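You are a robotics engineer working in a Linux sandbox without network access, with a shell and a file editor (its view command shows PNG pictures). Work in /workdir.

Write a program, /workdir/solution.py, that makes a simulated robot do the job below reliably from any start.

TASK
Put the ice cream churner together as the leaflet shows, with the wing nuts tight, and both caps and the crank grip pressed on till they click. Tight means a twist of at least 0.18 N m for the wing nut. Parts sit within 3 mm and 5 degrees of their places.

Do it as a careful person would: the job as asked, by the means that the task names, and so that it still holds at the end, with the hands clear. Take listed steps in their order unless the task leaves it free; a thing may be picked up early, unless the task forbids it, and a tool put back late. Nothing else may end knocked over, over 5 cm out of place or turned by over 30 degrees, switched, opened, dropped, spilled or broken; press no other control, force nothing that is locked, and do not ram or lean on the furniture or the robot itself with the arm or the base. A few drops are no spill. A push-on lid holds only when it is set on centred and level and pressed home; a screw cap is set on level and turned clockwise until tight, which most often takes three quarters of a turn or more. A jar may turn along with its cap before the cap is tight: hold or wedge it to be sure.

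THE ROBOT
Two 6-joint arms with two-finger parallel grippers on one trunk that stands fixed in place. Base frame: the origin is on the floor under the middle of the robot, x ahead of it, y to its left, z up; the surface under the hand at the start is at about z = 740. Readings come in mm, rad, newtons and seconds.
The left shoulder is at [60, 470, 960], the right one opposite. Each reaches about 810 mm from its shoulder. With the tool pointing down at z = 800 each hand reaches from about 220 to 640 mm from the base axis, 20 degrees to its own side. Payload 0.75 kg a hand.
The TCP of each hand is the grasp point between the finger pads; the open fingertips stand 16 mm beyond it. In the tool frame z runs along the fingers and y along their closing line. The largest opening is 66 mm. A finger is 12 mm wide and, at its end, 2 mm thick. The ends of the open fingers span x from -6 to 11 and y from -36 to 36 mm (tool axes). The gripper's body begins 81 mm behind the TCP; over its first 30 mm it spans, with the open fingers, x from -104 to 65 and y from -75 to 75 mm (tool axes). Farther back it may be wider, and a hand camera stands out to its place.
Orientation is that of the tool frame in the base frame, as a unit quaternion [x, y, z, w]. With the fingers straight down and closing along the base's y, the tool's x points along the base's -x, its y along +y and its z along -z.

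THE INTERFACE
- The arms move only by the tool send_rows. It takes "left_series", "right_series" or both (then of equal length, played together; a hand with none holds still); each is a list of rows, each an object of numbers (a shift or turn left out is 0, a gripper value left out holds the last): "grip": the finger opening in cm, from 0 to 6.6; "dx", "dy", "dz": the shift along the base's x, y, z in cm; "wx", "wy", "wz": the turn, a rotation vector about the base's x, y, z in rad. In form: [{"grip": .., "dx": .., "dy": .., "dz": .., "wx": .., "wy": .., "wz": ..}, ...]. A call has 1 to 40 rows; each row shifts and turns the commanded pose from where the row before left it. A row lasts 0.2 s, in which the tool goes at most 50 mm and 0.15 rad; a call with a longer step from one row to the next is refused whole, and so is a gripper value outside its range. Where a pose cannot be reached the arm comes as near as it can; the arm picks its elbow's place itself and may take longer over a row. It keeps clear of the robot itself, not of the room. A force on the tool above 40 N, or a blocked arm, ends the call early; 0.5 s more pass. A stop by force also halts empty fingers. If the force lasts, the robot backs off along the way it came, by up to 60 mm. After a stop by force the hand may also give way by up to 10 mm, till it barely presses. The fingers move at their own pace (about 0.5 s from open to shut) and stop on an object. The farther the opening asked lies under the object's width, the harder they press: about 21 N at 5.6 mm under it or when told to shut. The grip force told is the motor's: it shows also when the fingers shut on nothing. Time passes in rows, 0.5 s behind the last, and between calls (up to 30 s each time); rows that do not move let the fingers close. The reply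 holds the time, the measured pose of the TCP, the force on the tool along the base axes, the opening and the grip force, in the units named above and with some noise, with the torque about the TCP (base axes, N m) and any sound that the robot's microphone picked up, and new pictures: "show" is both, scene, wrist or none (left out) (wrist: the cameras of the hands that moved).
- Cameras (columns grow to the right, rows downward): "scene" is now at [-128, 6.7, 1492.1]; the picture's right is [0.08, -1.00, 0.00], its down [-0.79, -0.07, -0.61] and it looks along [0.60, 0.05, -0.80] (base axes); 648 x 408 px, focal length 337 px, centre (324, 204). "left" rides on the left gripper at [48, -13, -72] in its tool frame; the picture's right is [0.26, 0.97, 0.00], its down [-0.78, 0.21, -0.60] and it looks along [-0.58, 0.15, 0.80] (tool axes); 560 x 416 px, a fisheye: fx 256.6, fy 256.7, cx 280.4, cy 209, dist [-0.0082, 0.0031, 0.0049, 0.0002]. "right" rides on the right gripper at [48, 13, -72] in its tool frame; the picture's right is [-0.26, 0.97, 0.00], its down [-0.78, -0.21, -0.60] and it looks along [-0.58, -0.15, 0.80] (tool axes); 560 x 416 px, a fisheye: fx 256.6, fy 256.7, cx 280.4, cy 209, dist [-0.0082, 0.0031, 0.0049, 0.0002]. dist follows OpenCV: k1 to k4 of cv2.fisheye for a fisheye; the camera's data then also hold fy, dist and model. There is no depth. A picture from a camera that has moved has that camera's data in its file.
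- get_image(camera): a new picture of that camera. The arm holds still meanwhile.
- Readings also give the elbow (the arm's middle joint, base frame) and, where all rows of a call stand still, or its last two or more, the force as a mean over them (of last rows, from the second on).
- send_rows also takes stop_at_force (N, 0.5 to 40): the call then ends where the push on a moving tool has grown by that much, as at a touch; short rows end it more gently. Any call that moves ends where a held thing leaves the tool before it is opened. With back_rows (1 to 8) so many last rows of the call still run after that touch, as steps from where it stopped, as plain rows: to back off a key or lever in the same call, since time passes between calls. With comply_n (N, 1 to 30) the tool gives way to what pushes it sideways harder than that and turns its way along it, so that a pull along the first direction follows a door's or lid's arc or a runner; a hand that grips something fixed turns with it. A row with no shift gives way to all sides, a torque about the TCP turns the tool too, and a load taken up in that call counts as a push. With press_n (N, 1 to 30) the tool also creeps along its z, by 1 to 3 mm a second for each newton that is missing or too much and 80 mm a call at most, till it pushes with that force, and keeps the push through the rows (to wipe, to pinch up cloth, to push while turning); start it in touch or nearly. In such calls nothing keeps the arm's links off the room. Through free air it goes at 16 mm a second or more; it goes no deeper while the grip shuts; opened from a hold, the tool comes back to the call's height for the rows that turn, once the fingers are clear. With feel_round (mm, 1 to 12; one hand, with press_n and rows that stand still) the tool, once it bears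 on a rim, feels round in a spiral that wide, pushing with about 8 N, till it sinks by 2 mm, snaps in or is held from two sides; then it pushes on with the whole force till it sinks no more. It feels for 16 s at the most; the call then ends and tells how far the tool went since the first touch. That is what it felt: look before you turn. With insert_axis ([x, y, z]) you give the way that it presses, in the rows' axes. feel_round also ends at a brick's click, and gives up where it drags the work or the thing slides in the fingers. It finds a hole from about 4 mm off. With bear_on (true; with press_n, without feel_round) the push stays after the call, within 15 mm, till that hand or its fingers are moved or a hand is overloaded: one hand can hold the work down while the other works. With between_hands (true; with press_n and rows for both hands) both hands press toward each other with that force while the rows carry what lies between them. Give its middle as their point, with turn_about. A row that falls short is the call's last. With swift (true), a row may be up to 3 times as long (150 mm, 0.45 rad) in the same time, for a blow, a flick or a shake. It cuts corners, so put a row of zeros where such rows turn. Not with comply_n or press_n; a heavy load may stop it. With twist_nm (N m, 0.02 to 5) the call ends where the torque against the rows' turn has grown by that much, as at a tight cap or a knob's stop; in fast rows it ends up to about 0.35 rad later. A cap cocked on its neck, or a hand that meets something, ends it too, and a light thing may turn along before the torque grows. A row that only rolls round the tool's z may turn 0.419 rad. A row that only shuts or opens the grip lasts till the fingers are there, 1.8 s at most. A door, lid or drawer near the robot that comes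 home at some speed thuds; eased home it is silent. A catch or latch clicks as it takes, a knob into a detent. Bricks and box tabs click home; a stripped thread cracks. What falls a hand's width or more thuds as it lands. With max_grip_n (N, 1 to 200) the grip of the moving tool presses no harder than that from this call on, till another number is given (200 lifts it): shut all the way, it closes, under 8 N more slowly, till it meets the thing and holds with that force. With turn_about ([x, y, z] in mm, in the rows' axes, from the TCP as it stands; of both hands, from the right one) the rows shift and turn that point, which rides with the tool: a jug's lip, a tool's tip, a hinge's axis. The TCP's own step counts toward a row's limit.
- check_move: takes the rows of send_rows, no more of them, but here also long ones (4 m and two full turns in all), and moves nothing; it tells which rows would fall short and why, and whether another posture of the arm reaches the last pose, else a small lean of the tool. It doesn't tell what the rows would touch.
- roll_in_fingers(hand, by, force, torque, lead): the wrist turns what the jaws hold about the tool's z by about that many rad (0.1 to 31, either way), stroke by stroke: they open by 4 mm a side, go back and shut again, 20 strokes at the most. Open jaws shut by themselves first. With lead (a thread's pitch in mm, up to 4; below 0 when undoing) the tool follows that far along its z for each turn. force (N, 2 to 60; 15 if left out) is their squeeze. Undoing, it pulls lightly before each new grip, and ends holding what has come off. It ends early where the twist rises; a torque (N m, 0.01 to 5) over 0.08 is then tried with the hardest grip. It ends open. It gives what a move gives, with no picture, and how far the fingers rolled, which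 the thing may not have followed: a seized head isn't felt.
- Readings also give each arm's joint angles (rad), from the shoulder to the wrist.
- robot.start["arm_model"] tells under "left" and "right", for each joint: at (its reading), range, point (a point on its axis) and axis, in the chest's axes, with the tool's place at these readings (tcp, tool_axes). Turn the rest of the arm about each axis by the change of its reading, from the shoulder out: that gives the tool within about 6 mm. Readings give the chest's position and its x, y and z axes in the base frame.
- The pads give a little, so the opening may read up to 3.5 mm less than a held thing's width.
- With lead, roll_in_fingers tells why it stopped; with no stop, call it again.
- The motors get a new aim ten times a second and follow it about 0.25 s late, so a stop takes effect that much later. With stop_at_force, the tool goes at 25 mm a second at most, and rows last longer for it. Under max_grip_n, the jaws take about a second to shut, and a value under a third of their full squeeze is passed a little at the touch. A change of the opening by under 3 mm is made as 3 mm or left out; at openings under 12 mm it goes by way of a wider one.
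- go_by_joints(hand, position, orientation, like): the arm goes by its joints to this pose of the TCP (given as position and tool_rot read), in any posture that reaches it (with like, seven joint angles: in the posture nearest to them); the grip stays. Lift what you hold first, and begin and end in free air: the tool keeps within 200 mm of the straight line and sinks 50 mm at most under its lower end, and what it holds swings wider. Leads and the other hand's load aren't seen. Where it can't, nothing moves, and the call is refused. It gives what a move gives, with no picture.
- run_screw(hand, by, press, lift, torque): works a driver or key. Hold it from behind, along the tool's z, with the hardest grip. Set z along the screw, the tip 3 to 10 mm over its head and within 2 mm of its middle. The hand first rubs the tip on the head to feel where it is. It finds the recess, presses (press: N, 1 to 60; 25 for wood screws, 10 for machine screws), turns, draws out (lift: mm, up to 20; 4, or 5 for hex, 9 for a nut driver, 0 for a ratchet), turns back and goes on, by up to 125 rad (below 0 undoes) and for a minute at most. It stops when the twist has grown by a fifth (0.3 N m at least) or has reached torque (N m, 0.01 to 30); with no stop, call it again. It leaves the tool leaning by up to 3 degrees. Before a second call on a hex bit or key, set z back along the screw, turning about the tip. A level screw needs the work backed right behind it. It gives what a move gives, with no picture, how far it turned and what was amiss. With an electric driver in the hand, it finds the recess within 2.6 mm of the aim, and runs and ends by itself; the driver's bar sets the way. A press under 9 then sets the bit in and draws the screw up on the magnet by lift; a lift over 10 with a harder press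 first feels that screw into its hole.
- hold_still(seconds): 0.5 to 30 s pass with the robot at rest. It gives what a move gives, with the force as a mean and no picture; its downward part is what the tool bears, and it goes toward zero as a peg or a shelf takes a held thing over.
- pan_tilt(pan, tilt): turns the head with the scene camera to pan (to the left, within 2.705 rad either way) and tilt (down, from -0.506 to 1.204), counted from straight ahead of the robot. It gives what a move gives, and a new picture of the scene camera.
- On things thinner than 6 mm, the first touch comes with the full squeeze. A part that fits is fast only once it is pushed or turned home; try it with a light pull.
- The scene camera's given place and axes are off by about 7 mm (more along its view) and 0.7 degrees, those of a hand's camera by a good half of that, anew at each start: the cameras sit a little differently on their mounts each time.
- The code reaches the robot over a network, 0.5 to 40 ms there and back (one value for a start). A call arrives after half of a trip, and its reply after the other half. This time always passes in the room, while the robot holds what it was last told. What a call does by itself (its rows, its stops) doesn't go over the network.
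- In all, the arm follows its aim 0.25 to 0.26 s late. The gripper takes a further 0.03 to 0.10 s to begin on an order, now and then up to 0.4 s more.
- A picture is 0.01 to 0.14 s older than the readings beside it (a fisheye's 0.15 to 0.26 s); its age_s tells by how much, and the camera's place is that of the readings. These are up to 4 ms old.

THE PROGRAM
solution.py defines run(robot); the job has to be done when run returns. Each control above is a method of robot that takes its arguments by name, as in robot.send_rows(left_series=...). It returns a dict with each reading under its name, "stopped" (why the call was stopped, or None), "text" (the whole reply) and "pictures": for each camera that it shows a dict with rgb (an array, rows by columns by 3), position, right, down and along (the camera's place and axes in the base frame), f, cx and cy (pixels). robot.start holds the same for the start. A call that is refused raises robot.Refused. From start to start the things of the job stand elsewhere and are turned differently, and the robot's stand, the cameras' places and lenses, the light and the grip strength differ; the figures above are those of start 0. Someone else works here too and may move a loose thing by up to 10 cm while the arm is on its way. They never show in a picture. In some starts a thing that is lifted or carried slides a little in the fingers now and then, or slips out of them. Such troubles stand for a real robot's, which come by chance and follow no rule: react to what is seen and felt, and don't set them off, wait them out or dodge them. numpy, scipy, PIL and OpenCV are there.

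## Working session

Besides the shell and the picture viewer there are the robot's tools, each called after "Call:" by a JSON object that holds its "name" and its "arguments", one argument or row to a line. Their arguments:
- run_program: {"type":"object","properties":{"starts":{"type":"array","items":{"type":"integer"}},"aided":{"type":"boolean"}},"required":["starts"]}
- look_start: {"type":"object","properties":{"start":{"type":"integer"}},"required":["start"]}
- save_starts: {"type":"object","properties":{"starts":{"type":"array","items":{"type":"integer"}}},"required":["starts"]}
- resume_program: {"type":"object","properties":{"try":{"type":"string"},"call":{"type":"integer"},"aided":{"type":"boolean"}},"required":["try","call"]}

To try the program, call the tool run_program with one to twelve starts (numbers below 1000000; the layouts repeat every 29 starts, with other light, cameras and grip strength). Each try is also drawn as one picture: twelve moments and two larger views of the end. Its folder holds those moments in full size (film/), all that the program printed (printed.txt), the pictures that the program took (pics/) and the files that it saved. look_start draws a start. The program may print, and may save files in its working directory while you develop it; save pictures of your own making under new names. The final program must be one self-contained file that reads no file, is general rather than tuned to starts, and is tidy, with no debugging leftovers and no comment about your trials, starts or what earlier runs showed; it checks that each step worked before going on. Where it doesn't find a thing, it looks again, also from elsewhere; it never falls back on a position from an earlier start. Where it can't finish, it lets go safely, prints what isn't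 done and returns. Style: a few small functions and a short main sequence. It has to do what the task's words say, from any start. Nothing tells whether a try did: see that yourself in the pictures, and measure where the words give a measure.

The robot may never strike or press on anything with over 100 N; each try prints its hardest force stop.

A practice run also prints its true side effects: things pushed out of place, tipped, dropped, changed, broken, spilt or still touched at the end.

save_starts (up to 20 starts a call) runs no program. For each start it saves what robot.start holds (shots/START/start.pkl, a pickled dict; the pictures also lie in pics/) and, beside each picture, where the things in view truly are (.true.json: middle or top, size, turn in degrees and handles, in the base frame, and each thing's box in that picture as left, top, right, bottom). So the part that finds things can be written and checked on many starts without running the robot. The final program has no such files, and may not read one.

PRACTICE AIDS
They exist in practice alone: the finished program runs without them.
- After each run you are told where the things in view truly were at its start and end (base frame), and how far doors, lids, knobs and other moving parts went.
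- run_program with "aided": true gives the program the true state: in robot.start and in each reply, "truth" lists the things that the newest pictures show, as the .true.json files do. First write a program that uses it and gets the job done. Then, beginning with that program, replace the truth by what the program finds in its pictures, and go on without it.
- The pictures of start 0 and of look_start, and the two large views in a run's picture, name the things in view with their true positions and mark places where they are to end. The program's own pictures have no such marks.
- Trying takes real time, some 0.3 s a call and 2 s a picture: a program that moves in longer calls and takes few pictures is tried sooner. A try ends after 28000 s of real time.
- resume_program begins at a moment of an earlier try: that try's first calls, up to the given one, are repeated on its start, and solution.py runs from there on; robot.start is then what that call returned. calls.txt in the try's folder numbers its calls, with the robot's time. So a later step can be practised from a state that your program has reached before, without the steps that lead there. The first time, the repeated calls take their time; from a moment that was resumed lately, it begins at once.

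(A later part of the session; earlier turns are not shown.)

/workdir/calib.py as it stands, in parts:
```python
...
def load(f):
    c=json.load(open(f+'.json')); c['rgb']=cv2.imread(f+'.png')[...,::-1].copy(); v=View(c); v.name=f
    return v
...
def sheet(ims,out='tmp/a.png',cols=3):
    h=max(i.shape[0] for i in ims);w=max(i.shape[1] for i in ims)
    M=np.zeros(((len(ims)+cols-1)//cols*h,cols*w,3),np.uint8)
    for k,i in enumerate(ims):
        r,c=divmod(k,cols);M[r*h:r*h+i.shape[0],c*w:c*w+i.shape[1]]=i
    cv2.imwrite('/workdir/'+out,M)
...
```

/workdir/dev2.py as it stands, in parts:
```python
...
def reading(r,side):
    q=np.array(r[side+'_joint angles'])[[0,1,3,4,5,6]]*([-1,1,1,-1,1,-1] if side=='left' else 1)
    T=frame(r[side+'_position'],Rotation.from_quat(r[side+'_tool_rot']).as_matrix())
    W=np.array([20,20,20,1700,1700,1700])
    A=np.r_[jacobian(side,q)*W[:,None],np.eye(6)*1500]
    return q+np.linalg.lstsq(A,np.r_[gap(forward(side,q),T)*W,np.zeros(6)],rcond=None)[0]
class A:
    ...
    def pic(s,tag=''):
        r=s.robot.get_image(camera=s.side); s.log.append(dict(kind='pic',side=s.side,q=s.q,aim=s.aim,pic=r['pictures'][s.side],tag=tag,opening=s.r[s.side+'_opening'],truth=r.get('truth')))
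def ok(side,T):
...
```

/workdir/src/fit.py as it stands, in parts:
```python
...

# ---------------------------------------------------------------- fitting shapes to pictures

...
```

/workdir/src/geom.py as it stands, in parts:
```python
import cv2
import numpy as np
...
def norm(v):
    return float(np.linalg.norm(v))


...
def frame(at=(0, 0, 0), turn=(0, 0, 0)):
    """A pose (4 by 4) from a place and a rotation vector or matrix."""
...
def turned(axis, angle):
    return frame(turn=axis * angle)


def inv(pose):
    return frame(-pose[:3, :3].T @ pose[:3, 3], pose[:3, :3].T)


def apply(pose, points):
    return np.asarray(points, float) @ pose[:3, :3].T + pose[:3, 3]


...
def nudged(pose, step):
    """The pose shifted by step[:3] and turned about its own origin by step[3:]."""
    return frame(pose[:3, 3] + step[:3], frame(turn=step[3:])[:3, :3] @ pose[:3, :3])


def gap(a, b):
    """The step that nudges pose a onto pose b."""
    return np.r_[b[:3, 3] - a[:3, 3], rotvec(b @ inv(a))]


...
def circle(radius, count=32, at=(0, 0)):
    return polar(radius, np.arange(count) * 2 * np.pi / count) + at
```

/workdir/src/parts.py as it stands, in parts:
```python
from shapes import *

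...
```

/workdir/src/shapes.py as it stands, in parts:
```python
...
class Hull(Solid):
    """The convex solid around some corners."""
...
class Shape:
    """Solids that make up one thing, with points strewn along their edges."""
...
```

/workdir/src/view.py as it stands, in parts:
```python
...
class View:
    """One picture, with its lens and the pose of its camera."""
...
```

View /workdir/tmp/a.png

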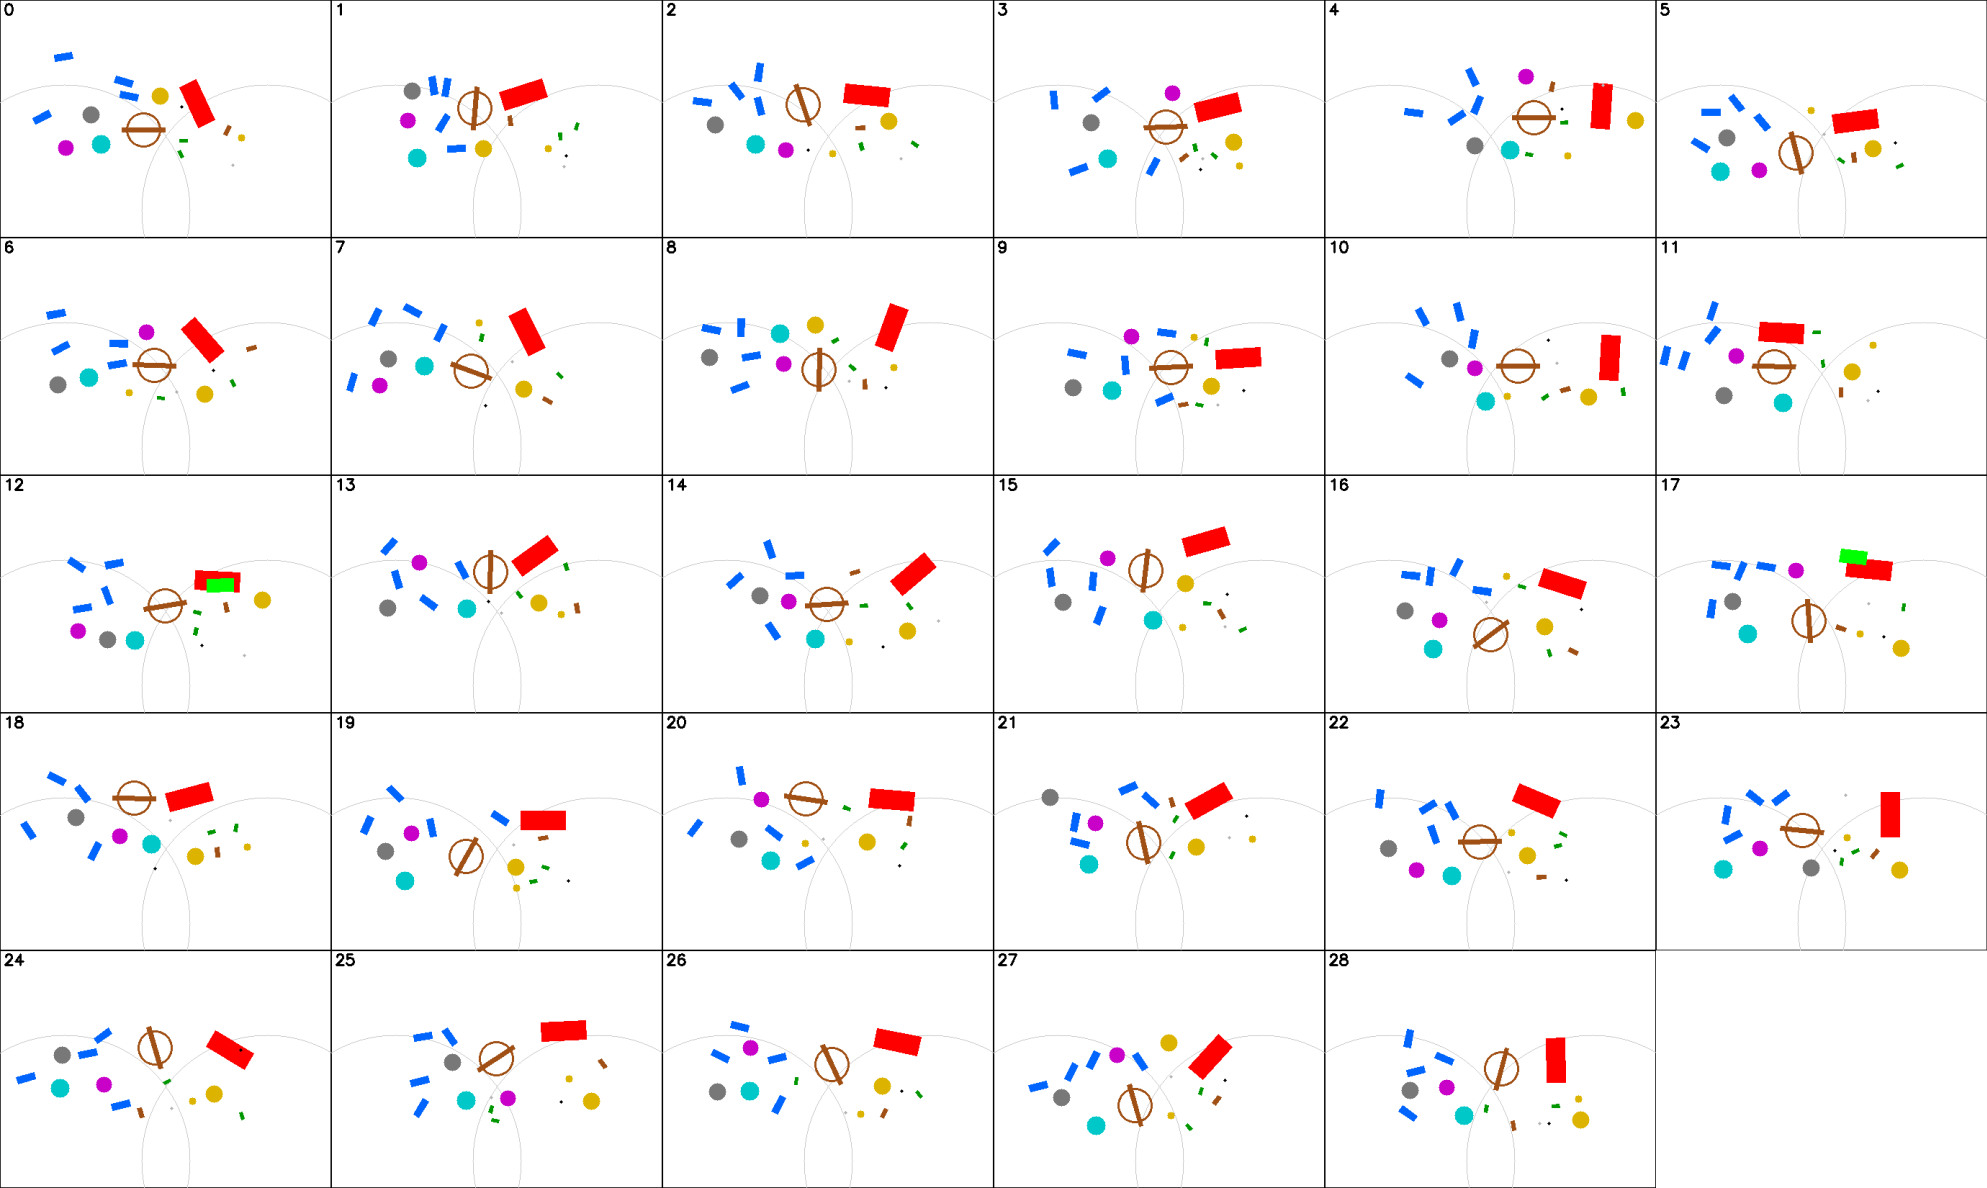

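```bash
cd /workdir; cat > src/kine.py <<'E'
from geom import *


# ---------------------------------------------------------------- kinematics

SIDES = {"left": 1, "right": -1}
UPPER, FORE, HAND = np.array([59.55, 0, 300]), 300.0, 199.75
LOWEST = np.array([-2.6, -1.5, 0.40, -2.0, 0.22, -2.95])
HIGHEST = np.array([2.6, 1.2, 2.9, 2.0, 2.1, 2.95])


def shoulder(side):
    return np.array([60, 470 * SIDES[side], 960.0])


def links(side, q):
    """The frames of the six joints and of the tool."""
    steps = ((shoulder(side), Z, q[0]), (0 * X, Y, q[1]), (UPPER, Y, q[2] - np.pi / 2), (0 * X, X, q[3]),
             (FORE * X, Y, q[4]), (0 * X, X, q[5]), (HAND * X, Y, np.pi / 2))
    frames = [np.eye(4)]
    for at, axis, angle in steps:
        frames.append(frames[-1] @ frame(at, axis * angle))
    return frames[1:]


def forward(side, q):
    return links(side, q)[-1]


def jacobian(side, q):
    *joints, tool = links(side, q)
    axes = [joint[:3, i] for joint, i in zip(joints, (2, 1, 1, 0, 1, 0))]
    return np.array([np.r_[np.cross(a, tool[:3, 3] - j[:3, 3]), a] for a, j in zip(axes, joints)]).T


def backward(side, tools):
    """The joint angles for one tool pose or an array of them, with the elbow up and the wrist bent down."""
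    x, y, z = np.moveaxis(tools[..., :3, 3] - HAND * tools[..., :3, 2] - shoulder(side), -1, 0)
    upper, crank, span = norm(UPPER), np.arctan2(UPPER[0], UPPER[2]), np.sqrt(x * x + y * y + z * z)
    lift = np.arccos(np.clip((upper ** 2 + span ** 2 - FORE ** 2) / (2 * upper * span), -1, 1))
    fold = np.arccos(np.clip((upper ** 2 + FORE ** 2 - span ** 2) / (2 * upper * FORE), -1, 1))
    q = [np.arctan2(y, x), np.arctan2(np.hypot(x, y), z) - lift - crank, np.pi - fold + crank]
    c0, s0, c, s = np.cos(q[0]), np.sin(q[0]), np.sin(q[1] + q[2]), -np.cos(q[1] + q[2])
    forearm = np.moveaxis([[c0 * c, s0 * c, -s], [-s0, c0, 0 * s], [c0 * s, s0 * s, c]], (0, 1), (-2, -1))
    m = forearm @ tools[..., :3, :3]
    return np.stack(q + [np.arctan2(m[..., 1, 2], -m[..., 2, 2]), np.arccos(np.clip(m[..., 0, 2], -1, 1)),
                         np.arctan2(m[..., 0, 1], -m[..., 0, 0])], -1)


def leeway(q):
    """How far a posture is from the nearest joint limit (rad, below zero if beyond it)."""
    return np.minimum(q - LOWEST, HIGHEST - q).min(-1)


def tool_pose(at, heading, tilt=0.0, roll=0.0):
    """The tool pointing down, tilted toward the heading, then rolled about its own axis."""
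    return frame(at, Z * heading) @ turned(Y, np.pi - tilt) @ turned(Z, roll)


def heading_to(side, point):
    return np.arctan2(point[1] - shoulder(side)[1], point[0] - shoulder(side)[0])
E
cat > src/hand.py <<'E'
from shapes import *


# ---------------------------------------------------------------- the hand (tool frame)

PINCH = np.array([2.7, 0, 13.0])
WEDGE = [(7.6, 0, 16.7), (-2.1, 0, 16.5), (-27.4, 6.9, -53.2), (17.2, 5.6, -35), (7.6, 1.7, 16.7),
         (-2.1, 1.7, 16.5), (17.7, 24.7, -35), (-27.4, 24, -53.2)]
KNUCKLE = [(x, y, z) for y in (6, 26.5) for x, z in
           ((17.5, -36), (24, -45), (25.5, -52), (22, -58), (18, -81), (-22, -81), (-27.4, -56))]


def camera_mount(side):
    s = SIDES[side]
    axes = np.array([[0.2565 * s, 0.9666, 0], [-0.7757, 0.2057 * s, -0.5966], [-0.5766, 0.1531 * s, 0.8025]])
    return frame((48.3, -12.8 * s, -72.1), Rotation.from_matrix(axes.T).as_matrix())


def both_fingers(corners, opening):
    return [(np.array(corners) + Y * opening / 2) * (1, s, 1) for s in (1, -1)]


@cache
def fingers(opening, piece=tuple(WEDGE)):
    return Shape(*[Hull(corners) for corners in both_fingers(piece, opening)], spacing=1.2)


def mask_fingers(view, mount, opening):
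    """Marks the pixels that show the fingers as not clear."""
    for piece in (WEDGE, KNUCKLE):
        points = fingers(round(opening), tuple(piece)).points
        for finger in (points[points[:, 1] >= 0], points[points[:, 1] <= 0]):
            pixels = view.pixels(apply(view.pose @ inv(mount), finger))
            outline = cv2.convexHull(np.int32(np.round(pixels)))
            cv2.polylines(cv2.fillConvexPoly(view.clear, outline, 0), [outline], True, 0, 5)
E
sed -i 's/^from shapes import \*/from shapes import *\nfrom kine import */' src/hand.py
sed -i 's/^import cv2/from functools import cache\n\nimport cv2/' src/geom.py
cat > src/arm.py <<'E'
from fit import *
from hand import *


# ---------------------------------------------------------------- one arm

STICKING = np.array([4.4, 11, 8, 3.5, 1.5, 6.5]) * 1e-3
OPEN = 66.0


def read_joints(reply, side):
    """The joint angles, sharpened with the finer reading of the tool's place."""
    q = np.array(reply[side + "_joint angles"])[[0, 1, 3, 4, 5, 6]]
    q = q * np.where([1, 0, 0, 1, 0, 1], -SIDES[side], 1)
    tool = frame(reply[side + "_position"], Rotation.from_quat(reply[side + "_tool_rot"]).as_matrix())
    weights = np.repeat([20, 1700], 3)
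    system = np.r_[jacobian(side, q) * weights[:, None], np.eye(6) * 1500]
    return q + np.linalg.lstsq(system, np.r_[gap(forward(side, q), tool) * weights, np.zeros(6)], rcond=None)[0]


def eased(count):
    return (1 - np.cos(np.arange(1, count + 1) * np.pi / count)) / 2


class Arm:
    """Moves one arm by its true tool pose, making up for its joints' offsets, sag and friction."""

    def __init__(self, robot, side):
        self.robot, self.side = robot, side
        self.offsets, self.base, self.mount = np.zeros(6), np.eye(4), camera_mount(side)
        self.lags = np.array([-STICKING, STICKING])
        self.note(robot.start)
        self.resync()

    def note(self, reply):
        self.reply, self.q, self.opening = reply, read_joints(reply, self.side), reply[self.side + "_opening"]
        self.stopped = reply.get("stopped")
        if self.stopped:
            self.aim = self.q

    def resync(self):
        """Makes the commanded pose a known one again."""
        self.aim = self.q + self.sag(self.q)
        tool = forward(self.side, self.aim)
        self.note(self.robot.go_by_joints(hand=self.side, position=list(tool[:3, 3]),
                                          orientation=list(Rotation.from_matrix(tool[:3, :3]).as_quat())))

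    def pose(self, q):
        return self.base @ forward(self.side, q + self.offsets)

    def angles(self, tools):
        return backward(self.side, inv(self.base) @ tools) - self.offsets

    @property
    def tool(self):
        return self.pose(self.q)

    def sag(self, q):
        reach = UPPER[2] * np.sin(q[1]) + UPPER[0] * np.cos(q[1])
        return -np.array([0, 10 + reach / 20, 10, 0, 0, 0]) * 1e-3

    def send(self, aims, grip=None, **options):
        poses = [forward(self.side, q) for q in [self.aim, *aims]]
        rows = [dict(zip(("dx", "dy", "dz", "wx", "wy", "wz"), gap(a, b) * np.repeat([0.1, 1], 3)))
                for a, b in zip(poses, poses[1:])]
        if grip is not None:
            rows[0]["grip"] = np.clip(grip, 0, OPEN) / 10
        for start in range(0, len(rows), 40):
            self.aim = aims[:start + 40][-1]
            self.note(self.robot.send_rows(**{self.side + "_series": rows[start:start + 40]}, **options))
            if self.stopped:
                break

    def follow(self, path, learn=True, **options):
        """Goes through the postures, leading each joint by its lag, and ends with the joints slack."""
        aims, lag, at, way = [], self.lags.mean(0), self.q, np.zeros(6)
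        for q in path:
            moves = abs(q - at) > 4e-4
            way, at = np.where(moves, np.sign(q - at), way), np.where(moves, q, at)
            lag = np.where(moves, np.where(way > 0, self.lags[1], self.lags[0]), lag)
            aims.append(q + self.sag(q) + lag)
        far = abs(path[-1] - self.q).max() > 0.03
        self.send(aims + [aims[-1]] * 2 + [path[-1] + self.sag(path[-1]) + self.lags.mean(0)], **options)
        if learn and not self.stopped:
            short = np.clip(path[-1] - self.q, -0.02, 0.02)
            self.lags += short * abs(way) * np.where([way < 0, way > 0], 0.7 if far else 0.9, 0.5 if far else 0.2)

    def glide(self, goal, **options):
        """Goes to a posture by the joints."""
        poses = [forward(self.side, self.q + (goal - self.q) * k / 8) for k in range(9)]
        steps = np.array([gap(a, b) for a, b in zip(poses, poses[1:])]).reshape(8, 2, 3)
        count = int((np.linalg.norm(steps, axis=2) * 8 / (24, 0.075)).max()) + 2
        self.follow([self.q + (goal - self.q) * share for share in eased(count)], **options)

    def slide(self, tool, pace=12.0, **options):
        """Goes straight to a tool pose, by about pace mm a row."""
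        start = self.tool
        step = gap(start, tool)
        count = int(max(norm(step[:3]) / pace, norm(step[3:]) / 0.06)) + 1
        self.follow([self.angles(nudged(start, step * share)) for share in eased(count)], **options)

    def look(self):
        self.send([self.aim], show="wrist")
        view = View(self.reply["pictures"][self.side], self.tool @ self.mount)
        mask_fingers(view, self.mount, self.opening)
        view.arm, view.q, view.tool = self, self.q, self.tool
        return view
E
cat > solution.py <<'E'
import sys; sys.path.insert(0,'/workdir/src')
from arm import *
import pickle
np.set_printoptions(precision=1,suppress=True,linewidth=170)
def run(robot):
    rng=np.random.default_rng(0); log=[]
    for side in SIDES:
        a=Arm(robot,side); s=SIDES[side]
        print('fk',gap(forward(side,a.q),frame(a.reply[side+'_position']))[:3])
        for P in ((330,90*s,1000),(350,350*s,960)):
            T=tool_pose(P,heading_to(side,P),.1,.5)
            a.glide(a.angles(T)); print(side,'glide',gap(a.tool,T)[:3],(a.angles(T)-a.q)*1e3)
            for k in range(6):
                G=nudged(T,np.r_[rng.normal(size=3)*(3 if k%2 else 1),0,0,0]) if k<4 else nudged(T,np.r_[0,0,30*(k-4.5)*2,0,0,0])
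                out=[]
                for i in range(3):
                    q0=a.q; a.slide(G); out.append(gap(a.tool,G)[:3]); log.append((side,q0,a.angles(G),a.q,a.lags.copy()))
                    if i==0: e=(a.angles(G)-a.q)*1e3
                print('  ',*out,e)
            print(a.lags*1e3)
        a.glide(a.angles(tool_pose((300,600*s,1080),.5*s)))
    pickle.dump(log,open('log.pkl','wb'))
E
python3 - <<'E'
import sys; sys.path.insert(0,'/workdir/src')
from arm import *
q=np.array([.3,.2,1.4,.5,1.2,-2.])
print(backward('left',forward('left',q)), backward('left',np.array([forward('left',q)]*2)).shape)
E
```

```text
[ 0.3  0.2  1.4  0.5  1.2 -2. ] (2, 6)
```

Call:
{"name": "run_program", "arguments": {
  "starts": [0]
}}

```text
start 0: the program ran to its end; ended at 130 s after 80 calls; force stops 0; side effects: none; picture: runs/010_start0/film.png
truly, at the start (base frame, mm): churn tub middle [432.0, 101.0, 823.0], turned -90.0 degrees; cold pack middle [655.0, 193.0, 789.0], turned 162.0 degrees; cold pack middle [770.0, 472.0, 789.0], turned -169.0 degrees; cold pack middle [491.0, 572.0, 789.0], turned -153.0 degrees; cold pack middle [588.0, 169.0, 789.0], turned 170.0 degrees; churn can middle [502.0, 346.0, 797.0], turned -82.0 degrees; churn dasher middle [350.0, 462.0, 826.0], turned 91.0 degrees; churn lid middle [366.0, 297.0, 753.0], turned 64.0 degrees; churn bridge middle [554.0, -147.0, 759.0], turned 25.0 degrees; small gear middle [396.0, -352.0, 750.0], turned -146.0 degrees; large gear middle [589.0, 26.0, 754.0], turned -114.0 degrees; wing nut middle [320.0, -70.0, 746.0], turned 26.0 degrees; wing nut middle [382.0, -83.0, 746.0], turned 90.0 degrees; white shaft cap middle [269.0, -311.0, 748.0], turned 175.0 degrees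; black axle cap middle [537.0, -74.0, 748.0], turned -143.0 degrees; wooden crank grip middle [429.0, -286.0, 749.0], turned 154.0 degrees
truly, at the end (base frame, mm): churn tub middle [432.0, 101.0, 823.0], turned -90.0 degrees; cold pack middle [655.0, 193.0, 789.0], turned 162.0 degrees; cold pack middle [770.0, 472.0, 789.0], turned -169.0 degrees; cold pack middle [491.0, 572.0, 789.0], turned -153.0 degrees; cold pack middle [588.0, 169.0, 789.0], turned 170.0 degrees; churn can middle [502.0, 346.0, 797.0], turned -82.0 degrees; churn dasher middle [350.0, 462.0, 826.0], turned 91.0 degrees; churn lid middle [366.0, 297.0, 753.0], turned 64.0 degrees; churn bridge middle [554.0, -147.0, 759.0], turned 25.0 degrees; small gear middle [396.0, -352.0, 750.0], turned -146.0 degrees; large gear middle [589.0, 26.0, 754.0], turned -114.0 degrees; wing nut middle [320.0, -70.0, 746.0], turned 26.0 degrees; wing nut middle [382.0, -83.0, 746.0], turned 90.0 degrees; white shaft cap middle [269.0, -311.0, 748.0], turned 175.0 degrees; black axle cap middle [537.0, -74.0, 748.0], turned -143.0 degrees; wooden crank grip middle [429.0, -286.0, 749.0], turned 154.0 degrees
1.1 -0.1] [ 2.4  1.3 -0.6] [1.  1.4 0.2] [-3.2 -1.3  2.5  0.2 -4.7 -4.4]
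   [ 0.7 -0.6  0.5] [-1.7 -0.2 -1. ] [-1.8 -1.4 -0.9] [ 0.5  3.6 -7.1 -0.   4.2 -1.7]
   [0.3 0.8 1. ] [ 0.9 -0.7  1.8] [ 0.4 -1.   0.9] [ 1.7 -2.9  1.1 -0.2  0.8  5.3]
   [ 3.6  1.8 -1.8] [ 2.   0.9 -0.7] [-1.5 -1.5  1.8] [ 7.2  2.   3.   3.2 -5.7  2. ]
   [-0.3  1.4  0.3] [ 0.4 -1.6 -1.3] [-0.7  0.3 -1.3] [-0.1 -4.1  5.2  3.2 -0.3  3.1]
   [ 1.  -0.1  2.6] [-0.4  0.9 -2.3] [ 0.5 -1.1 -2.1] [ 1.5 -3.9 -2.2  0.4 -2.2  2.8]
[[-1.8 -4.8 -5.5 -2.3 -5.1 -2.2]
 [ 5.5 13.   3.  -1.  -4.8  2.8]]
left glide [-3.4 -0.  -2.1] [-4.5 -2.3  9.2  0.6  1.6 -7.7]
   [-2.2 -1.4  0.6] [-0.2  0.6  0.1] [ 1.1 -0.4  1.2] [-8.5 -3.1  0.6  2.8  6.6 -9.8]
   [0.9 1.1 0.5] [0.5 0.2 0.3] [ 0.2 -0.   0.1] [ 4.5  0.  -1.9 -0.6  0.9  3.8]
   [0.8 0.8 0.6] [ 0.5  0.  -1. ] [-1.  -0.5 -1. ] [ 5.6 -1.6 -0.  -3.7 -2.   9.8]
   [ 2.5 -1.2  1.6] [0.  0.6 0.2] [0.8 0.5 0.3] [-1.5  1.8 -7.2  1.8 -2.8 -2.1]
   [-1.5 -1.2 -1.3] [-0.2 -0.3 -0.7] [-0.6  1.5 -0.8] [-9.6  1.1  3.4  8.1 -1.2 -7.6]
   [-1.2 -0.7  1. ] [-0.2  0.4  0.1] [ 1.1 -0.2  0.2] [-3.5 -3.  -0.4 -0.   4.4 -3.7]
[[-6.6 -4.6 -5.5  0.  -1.3 -4.8]
 [ 3.3  8.5  8.1 -0.9 -4.7  0.6]]
fk [ 0.  0. -0.]
right glide [ 0.4  2.5 -0. ] [ 3.2  2.4 -3.1 -1.8 -7.4  4.5]
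   [-0.8  0.4  0.2] [ 0.2 -1.5 -0.2] [ 0.1  0.5 -0.3] [ 1.7 -0.8  0.3  0.5  0.3  2.8]
   [ 0.1 -1.4  2. ] [-0.1 -0.9 -1.6] [0.3 0.  1.3] [-1.  -3.8 -1.1 -2.2  5.7 -5.1]
   [-0.5  0.4  1. ] [-0.5 -0.4 -0.9] [-0.  -0.1 -0.7] [ 1.2 -2.9  1.1  0.4 -1.8  4.6]
   [0.9 1.4 1. ] [-0.9 -1.2 -1. ] [0.3 0.5 0.6] [-0.4  3.  -7.4  1.4  0.7 -0.2]
   [-0.  -1.5 -0.6] [-1.3 -0.1  0.9] [-0.8  1.6 -0.1] [-1.  -3.4  7.2 -2.  -3.2 -1. ]
   [2.1 0.1 0.6] [-0.1  0.1 -0.5] [ 0.3  0.3 -0.4] [-3.3  2.8 -6.  -0.7  0.5 -3.9]
[[ -3.5 -12.8  -8.5  -3.3   0.8  -1.6]
 [  6.9  11.6   6.1  -1.7  -4.7   1.5]]
right glide [ 0.2  0.1 -1.6] [-0.4  6.3 -1.2  0.9  0.8  2.8]
   [-1.5 -0.8  1.1] [ 0.  -0.3 -0.4] [ 0.4  0.7 -0.1] [-0.9 -9.1  6.   0.5 -0.7  0.9]
   [ 0.9 -0.6  0.8] [ 0.1  0.3 -0.9] [-0.6 -0.2 -0.1] [-4.8 -1.4 -1.3  3.8 -1.1 -8.1]
   [-1.1 -0.9 -0.3] [-0.7  0.7  0.8] [-0.5 -0.  -0.7] [-0.7 -1.9  2.7 -0.9  2.9 -0.6]
   [ 2.6 -0.3  0.8] [ 1.7 -0.9 -0. ] [-0.9 -0.6 -1.2] [-3.   2.2 -4.5 -2.2 -4.7  3.9]
   [ 0.9  2.  -0.1] [-0.1  0.3  0.1] [-0.6 -0.   0. ] [ 5.1  4.  -3.8 -0.4 -2.2  1.8]
   [-1.1 -1.6  1.1] [ 0.2  0.  -0. ] [ 0.  -0.1 -1.4] [-0.4 -5.2  1.4 -4.9  5.4  2.8]
[[-9.  -5.9 -5.1 -2.   4.  -3.4]
 [ 5.3  8.3  6.6  2.4 -9.6  1.5]]
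```

```bash
cd /workdir; cat > solution.py <<'E'
import sys; sys.path.insert(0,'/workdir/src')
from arm import *
import pickle
def run(robot):
    rng=np.random.default_rng(0); log=[]
    side='left'; a=Arm(robot,side); s=1
    P=(330,90,960); T=tool_pose(P,heading_to(side,P),.1,.5)
    a.glide(a.angles(T)); c=a.aim.copy()
    def go(d,n=1,tag=0):
        a.send([c+d*1e-3*np.array([1,-2,1.5,1,1,1])]*n); log.append((tag,a.reply['t'],a.aim,a.q,a.reply))
    for k in list(range(0,16))+list(range(14,-16,-1))+list(range(-14,16)): go(k)
    for k in range(10): go(15,5,1)
    for k in (0,-4,0,-6,0,-8,0,-10,0,4,0,6,0,8,0,10,0):
        go(k,1,2); go(k,1,2); go(k,1,2)
    pickle.dump((c,log),open('log.pkl','wb'))
E
```

```text
(no output)
```

Call:
{"name": "run_program", "arguments": {
  "starts": [0]
}}

```text
start 0: the program ran to its end; ended at 117 s after 139 calls; force stops 0; side effects: none; picture: runs/011_start0/film.png
truly, at the start (base frame, mm): churn tub middle [432.0, 101.0, 823.0], turned -90.0 degrees; cold pack middle [655.0, 193.0, 789.0], turned 162.0 degrees; cold pack middle [770.0, 472.0, 789.0], turned -169.0 degrees; cold pack middle [491.0, 572.0, 789.0], turned -153.0 degrees; cold pack middle [588.0, 169.0, 789.0], turned 170.0 degrees; churn can middle [502.0, 346.0, 797.0], turned -82.0 degrees; churn dasher middle [350.0, 462.0, 826.0], turned 91.0 degrees; churn lid middle [366.0, 297.0, 753.0], turned 64.0 degrees; churn bridge middle [554.0, -147.0, 759.0], turned 25.0 degrees; small gear middle [396.0, -352.0, 750.0], turned -146.0 degrees; large gear middle [589.0, 26.0, 754.0], turned -114.0 degrees; wing nut middle [320.0, -70.0, 746.0], turned 26.0 degrees; wing nut middle [382.0, -83.0, 746.0], turned 90.0 degrees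; white shaft cap middle [269.0, -311.0, 748.0], turned 175.0 degrees; black axle cap middle [537.0, -74.0, 748.0], turned -143.0 degrees; wooden crank grip middle [429.0, -286.0, 749.0], turned 154.0 degrees
truly, at the end (base frame, mm): churn tub middle [432.0, 101.0, 823.0], turned -90.0 degrees; cold pack middle [655.0, 193.0, 789.0], turned 162.0 degrees; cold pack middle [770.0, 472.0, 789.0], turned -169.0 degrees; cold pack middle [491.0, 572.0, 789.0], turned -153.0 degrees; cold pack middle [588.0, 169.0, 789.0], turned 170.0 degrees; churn can middle [502.0, 346.0, 797.0], turned -82.0 degrees; churn dasher middle [350.0, 462.0, 826.0], turned 91.0 degrees; churn lid middle [366.0, 297.0, 753.0], turned 64.0 degrees; churn bridge middle [554.0, -147.0, 759.0], turned 25.0 degrees; small gear middle [396.0, -352.0, 750.0], turned -146.0 degrees; large gear middle [589.0, 26.0, 754.0], turned -114.0 degrees; wing nut middle [320.0, -70.0, 746.0], turned 26.0 degrees; wing nut middle [382.0, -83.0, 746.0], turned 90.0 degrees; white shaft cap middle [269.0, -311.0, 748.0], turned 175.0 degrees; black axle cap middle [537.0, -74.0, 748.0], turned -143.0 degrees; wooden crank grip middle [429.0, -286.0, 749.0], turned 154.0 degrees
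```

```bash
cd /workdir; python3 -c "import matplotlib" ; cat > plt.py <<'E'
import numpy as np,cv2
def plot(series,w=900,h=260,title=''):
    im=np.full((h,w,3),255,np.uint8); X=np.concatenate([s[0] for s in series]); Y=np.concatenate([s[1] for s in series])
    x0,x1,y0,y1=X.min(),X.max(),Y.min(),Y.max()+1e-9
    f=lambda x,y:(int(40+(x-x0)/(x1-x0)*(w-50)),int(h-15-(y-y0)/(y1-y0)*(h-30)))
    st=10**np.floor(np.log10((y1-y0)/2)); st*=(2 if (y1-y0)/st>10 else 1)
    for y in np.arange(np.ceil(y0/st)*st,y1,st): cv2.line(im,f(x0,y),f(x1,y),(220,220,220)); cv2.putText(im,'%g'%round(y,4),(0,f(x0,y)[1]+4),0,.4,(0,0,0))
    for (x,y),c in zip(series,[(200,0,0),(0,0,220),(0,150,0),(0,150,220),(150,0,150),(0,0,0)]):
        p=[f(a,b) for a,b in zip(x,y)]; cv2.polylines(im,[np.array(p)],False,c,1,cv2.LINE_AA)
        for q in p: cv2.circle(im,q,2,c,-1)
    cv2.putText(im,title+' x %g..%g'%(x0,x1),(50,12),0,.45,(0,0,0)); return im
E
python3 - <<'E'
from plt import *; from calib import sheet; import pickle,glob
c,L=pickle.load(open(sorted(glob.glob('runs/*/log.pkl'))[-1],'rb'))
t=np.array([l[1] for l in L]); a=np.array([l[2]-c for l in L])*1e3; q=np.array([l[3]-L[0][3] for l in L])*1e3
sheet([plot([(t,a[:,j]),(t,q[:,j])],title='J%d'%(j+1),h=330) for j in range(6)],cols=2); print((c-L[0][3])*1e3); print(L[3][4]['text'])
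E
```

```text
[ -2.68 -21.09  -6.84  -2.26  -9.97  -1.78]
t: 9.1
left_position: [330.8, 91.9, 959.5]
left_tool_rot: [0.663, 0.747, -0.009, 0.044]
left_wrist_force: [2.0, -3.6, 0.2]
left_moment: [-0.02, 0.04, -0.01]
left_opening: 65.9
left_grip_force: 0.0
left_joint angles: [0.949, 0.333, 0.0, 1.459, -0.003, 1.26, -0.503]
left_elbow: [150.1, 344.0, 1223.9]
right_position: [337.0, -102.8, 979.0]
right_tool_rot: [-0.002, 1.0, -0.009, -0.006]
right_wrist_force: [-0.2, 0.3, 0.7]
right_moment: [0.02, 0.01, 0.01]
right_opening: 65.9
right_grip_force: 0.1
right_joint angles: [0.925, 0.38, 0.0, 1.316, 0.0, 1.468, 0.92]
right_elbow: [160.0, -337.1, 1216.0]
left joints allow a turn about the tool's z of: [2.443, -3.491]
chest position: [0.1, 0.1, 960.1]
chest axes: [[1.0, 0.0, 0.0], [0.0, 1.0, 0.0], [0.0, 0.0, 1.0]]
head pan, tilt: [0.084, 0.92]Traceback (most recent call last):
  File "<string>", line 1, in <module>
    import matplotlib
ModuleNotFoundError: No module named 'matplotlib'
```

View /workdir/tmp/a.png

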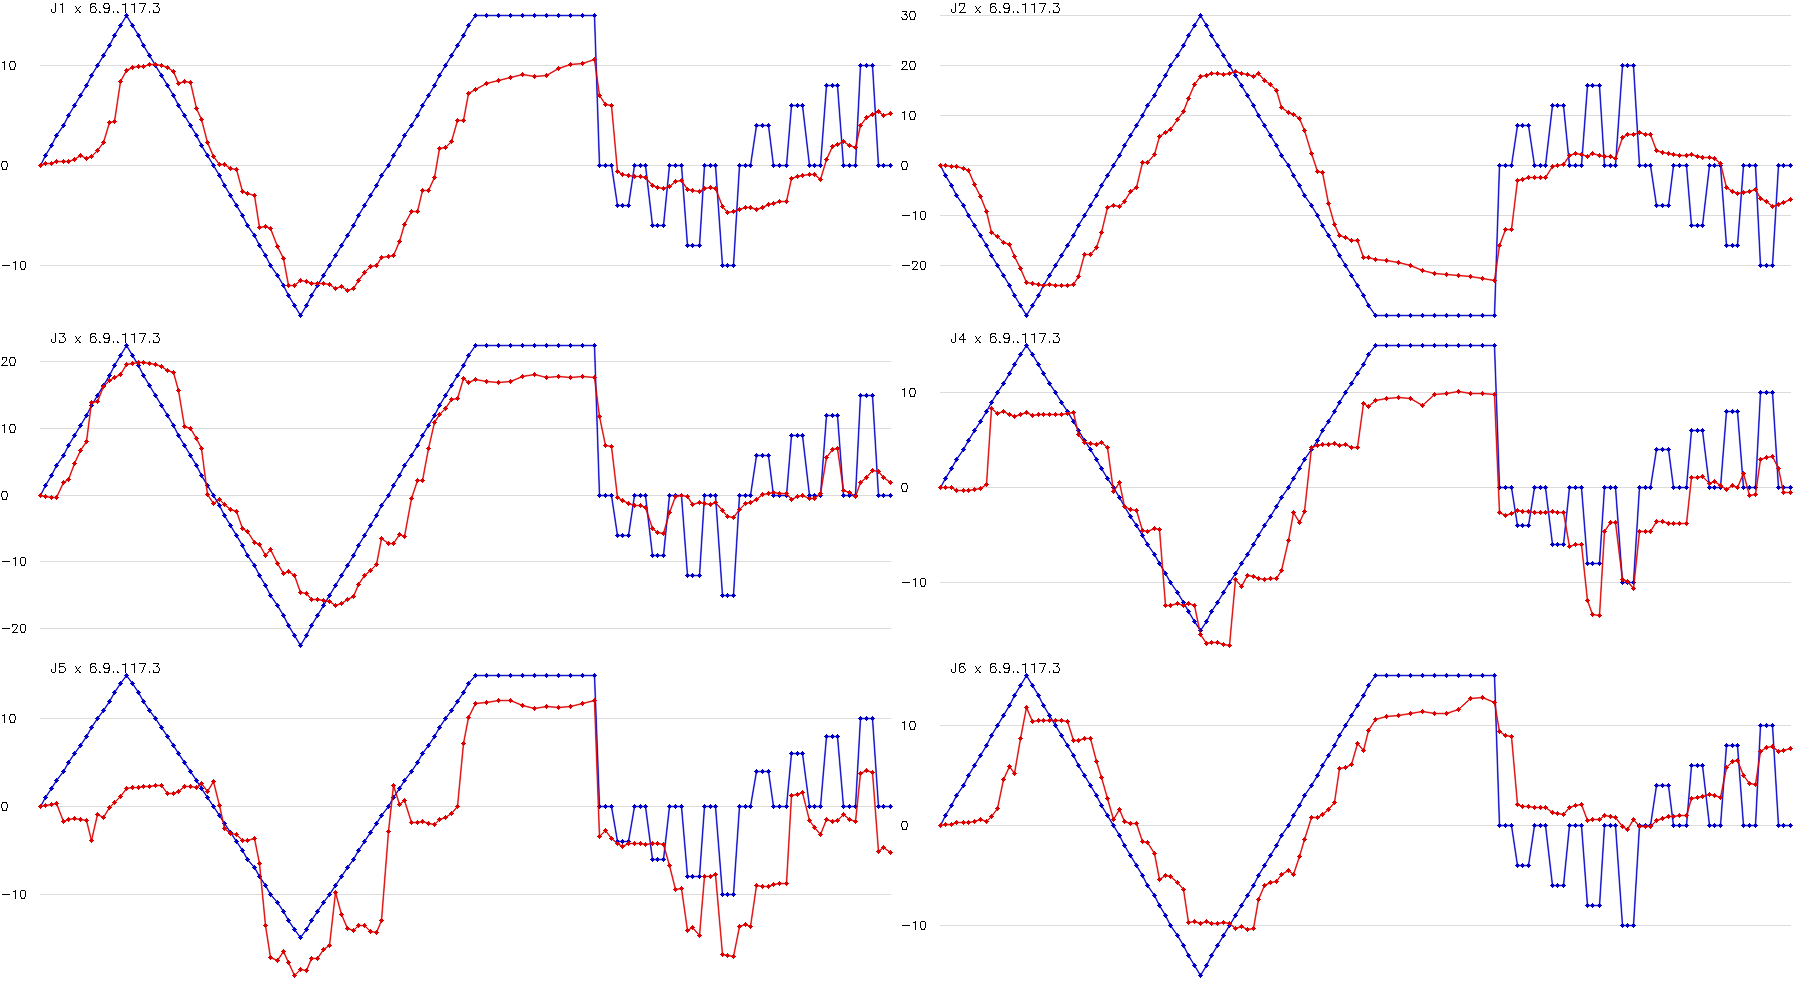

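```bash
cd /workdir; cat > solution.py <<'E'
import sys; sys.path.insert(0,'/workdir/src')
from arm import *
np.set_printoptions(precision=1,suppress=True,linewidth=170)
def run(robot):
    rng=np.random.default_rng(0)
    side='left'; a=Arm(robot,side); s=1
    P=(330,90,960); T=tool_pose(P,heading_to(side,P),.1,.5)
    a.glide(a.angles(T)); c=a.aim.copy(); J=jacobian(side,c)[:3]
    amp=np.array([14,-30,-22,20,22,20])*1e-3
    for name,pat in dict(A=[1,1,0],B=[1,1,.5,0],C=[1,-.8,.6,-.45,.3,-.15,0],D=[1,1,.8,.6,.4,.2,0],E=[1,0],F=[2,2,1,0],G=[1,-1,.8,-.8,.6,-.6,.45,-.45,.3,-.3,.2,-.2,0],H=[1,1,-.7,-.7,.4,.4,0],I=[2,2,1.5,1,.6,.3,.1,0]).items():
        E=[]
        for k in range(12):
            d=c+rng.normal(size=6)*3e-3
            a.send([d+amp*p for p in pat]); E.append(a.q-d)
        E=np.array(E[1:]); print(name,E.mean(0)*1e3,E.std(0)*1e3,np.round((E@J.T).std(0),2).tolist())
E
```

```text
(no output)
```

Call:
{"name": "run_program", "arguments": {
  "starts": [0]
}}

```text
start 0: the program crashed; ended at 97 s after 64 calls; force stops 0; side effects: none; picture: runs/012_start0/film.png
truly, at the start (base frame, mm): churn tub middle [432.0, 101.0, 823.0], turned -90.0 degrees; cold pack middle [655.0, 193.0, 789.0], turned 162.0 degrees; cold pack middle [770.0, 472.0, 789.0], turned -169.0 degrees; cold pack middle [491.0, 572.0, 789.0], turned -153.0 degrees; cold pack middle [588.0, 169.0, 789.0], turned 170.0 degrees; churn can middle [502.0, 346.0, 797.0], turned -82.0 degrees; churn dasher middle [350.0, 462.0, 826.0], turned 91.0 degrees; churn lid middle [366.0, 297.0, 753.0], turned 64.0 degrees; churn bridge middle [554.0, -147.0, 759.0], turned 25.0 degrees; small gear middle [396.0, -352.0, 750.0], turned -146.0 degrees; large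 gear middle [589.0, 26.0, 754.0], turned -114.0 degrees; wing nut middle [320.0, -70.0, 746.0], turned 26.0 degrees; wing nut middle [382.0, -83.0, 746.0], turned 90.0 degrees; white shaft cap middle [269.0, -311.0, 748.0], turned 175.0 degrees; black axle cap middle [537.0, -74.0, 748.0], turned -143.0 degrees; wooden crank grip middle [429.0, -286.0, 749.0], turned 154.0 degrees
truly, at the end (base frame, mm): churn tub middle [432.0, 101.0, 823.0], turned -90.0 degrees; cold pack middle [655.0, 193.0, 789.0], turned 162.0 degrees; cold pack middle [770.0, 472.0, 789.0], turned -169.0 degrees; cold pack middle [491.0, 572.0, 789.0], turned -153.0 degrees; cold pack middle [588.0, 169.0, 789.0], turned 170.0 degrees; churn can middle [502.0, 346.0, 797.0], turned -82.0 degrees; churn dasher middle [350.0, 462.0, 826.0], turned 91.0 degrees; churn lid middle [366.0, 297.0, 753.0], turned 64.0 degrees; churn bridge middle [554.0, -147.0, 759.0], turned 25.0 degrees; small gear middle [396.0, -352.0, 750.0], turned -146.0 degrees; large gear middle [589.0, 26.0, 754.0], turned -114.0 degrees; wing nut middle [320.0, -70.0, 746.0], turned 26.0 degrees; wing nut middle [382.0, -83.0, 746.0], turned 90.0 degrees; white shaft cap middle [269.0, -311.0, 748.0], turned 175.0 degrees; black axle cap middle [537.0, -74.0, 748.0], turned -143.0 degrees; wooden crank grip middle [429.0, -286.0, 749.0], turned 154.0 degrees
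A [4.5 3.4 4.  3.7 4.7 3.8] [3.7 3.9 4.9 2.7 3.8 4.6] [1.87, 0.91, 0.77]
B [4.4 4.2 4.3 3.5 3.1 3.8] [2.  2.6 2.8 2.  3.1 2.7] [0.81, 0.65, 0.86]
C [ 1.1 14.6  8.7  0.1  3.6  0.1] [1.2 3.7 5.4 2.1 4.5 2.8] [0.82, 1.07, 1.41]
D [5.4 5.3 0.7 3.4 7.  3.6] [1.1 2.5 2.5 2.6 2.9 1.8] [0.33, 0.24, 1.18]
E [ 4.4 11.5 -5.6  4.2 10.6  3. ] [2.8 3.4 4.  1.5 3.2 1.7] [1.09, 0.96, 1.67]
Traceback (most recent call last):
  File "solution.py", line 14, in run
    a.send([d+amp*p for p in pat]); E.append(a.q-d)
    ~~~~~~^^^^^^^^^^^^^^^^^^^^^^^^
  File "/workdir/src/arm.py", line 70, in send
    self.note(self.robot.send_rows(**{self.side + "_series": rows[start:start + 40]}, **options))
              ~~~~~~~~~~~~~~~~~~~~^^^^^^^^^^^^^^^^^^^^^^^^^^^^^^^^^^^^^^^^^^^^^^^^^^^^^^^^^^^^^^
Refused: row 1 steps farther than a row can; nothing moved
```

```bash
cd /workdir; python3 - <<'E'
from plt import *; from calib import *; from kine import *; import pickle,glob
c,L=pickle.load(open('runs/011_start0/log.pkl','rb')); L=L[:76]
t=np.arange(len(L)); a=np.array([l[2]-c for l in L])*1e3; q=np.array([l[3]-L[0][3] for l in L])*1e3
tq=np.array([jacobian('left',l[3]).T@np.r_[l[4]['left_wrist_force'],np.array(l[4]['left_moment'])*1e3] for l in L])/1e3
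P=np.array([gap(forward('left',l[3]),forward('left',l[2])) for l in L])*[1,1,1,1e3,1e3,1e3]
sheet([plot([(t,(a-q)[:,j]),(t,-tq[:,j]*[25,4,4,60,20,100][j])],title='J%d lag, torque'%(j+1),h=260) for j in range(6)]+[plot([(t,P[:,j+k]) for j in range(3)],title='pose lag',h=260) for k in(0,3)],cols=2)
E
```

```text
(no output)
```

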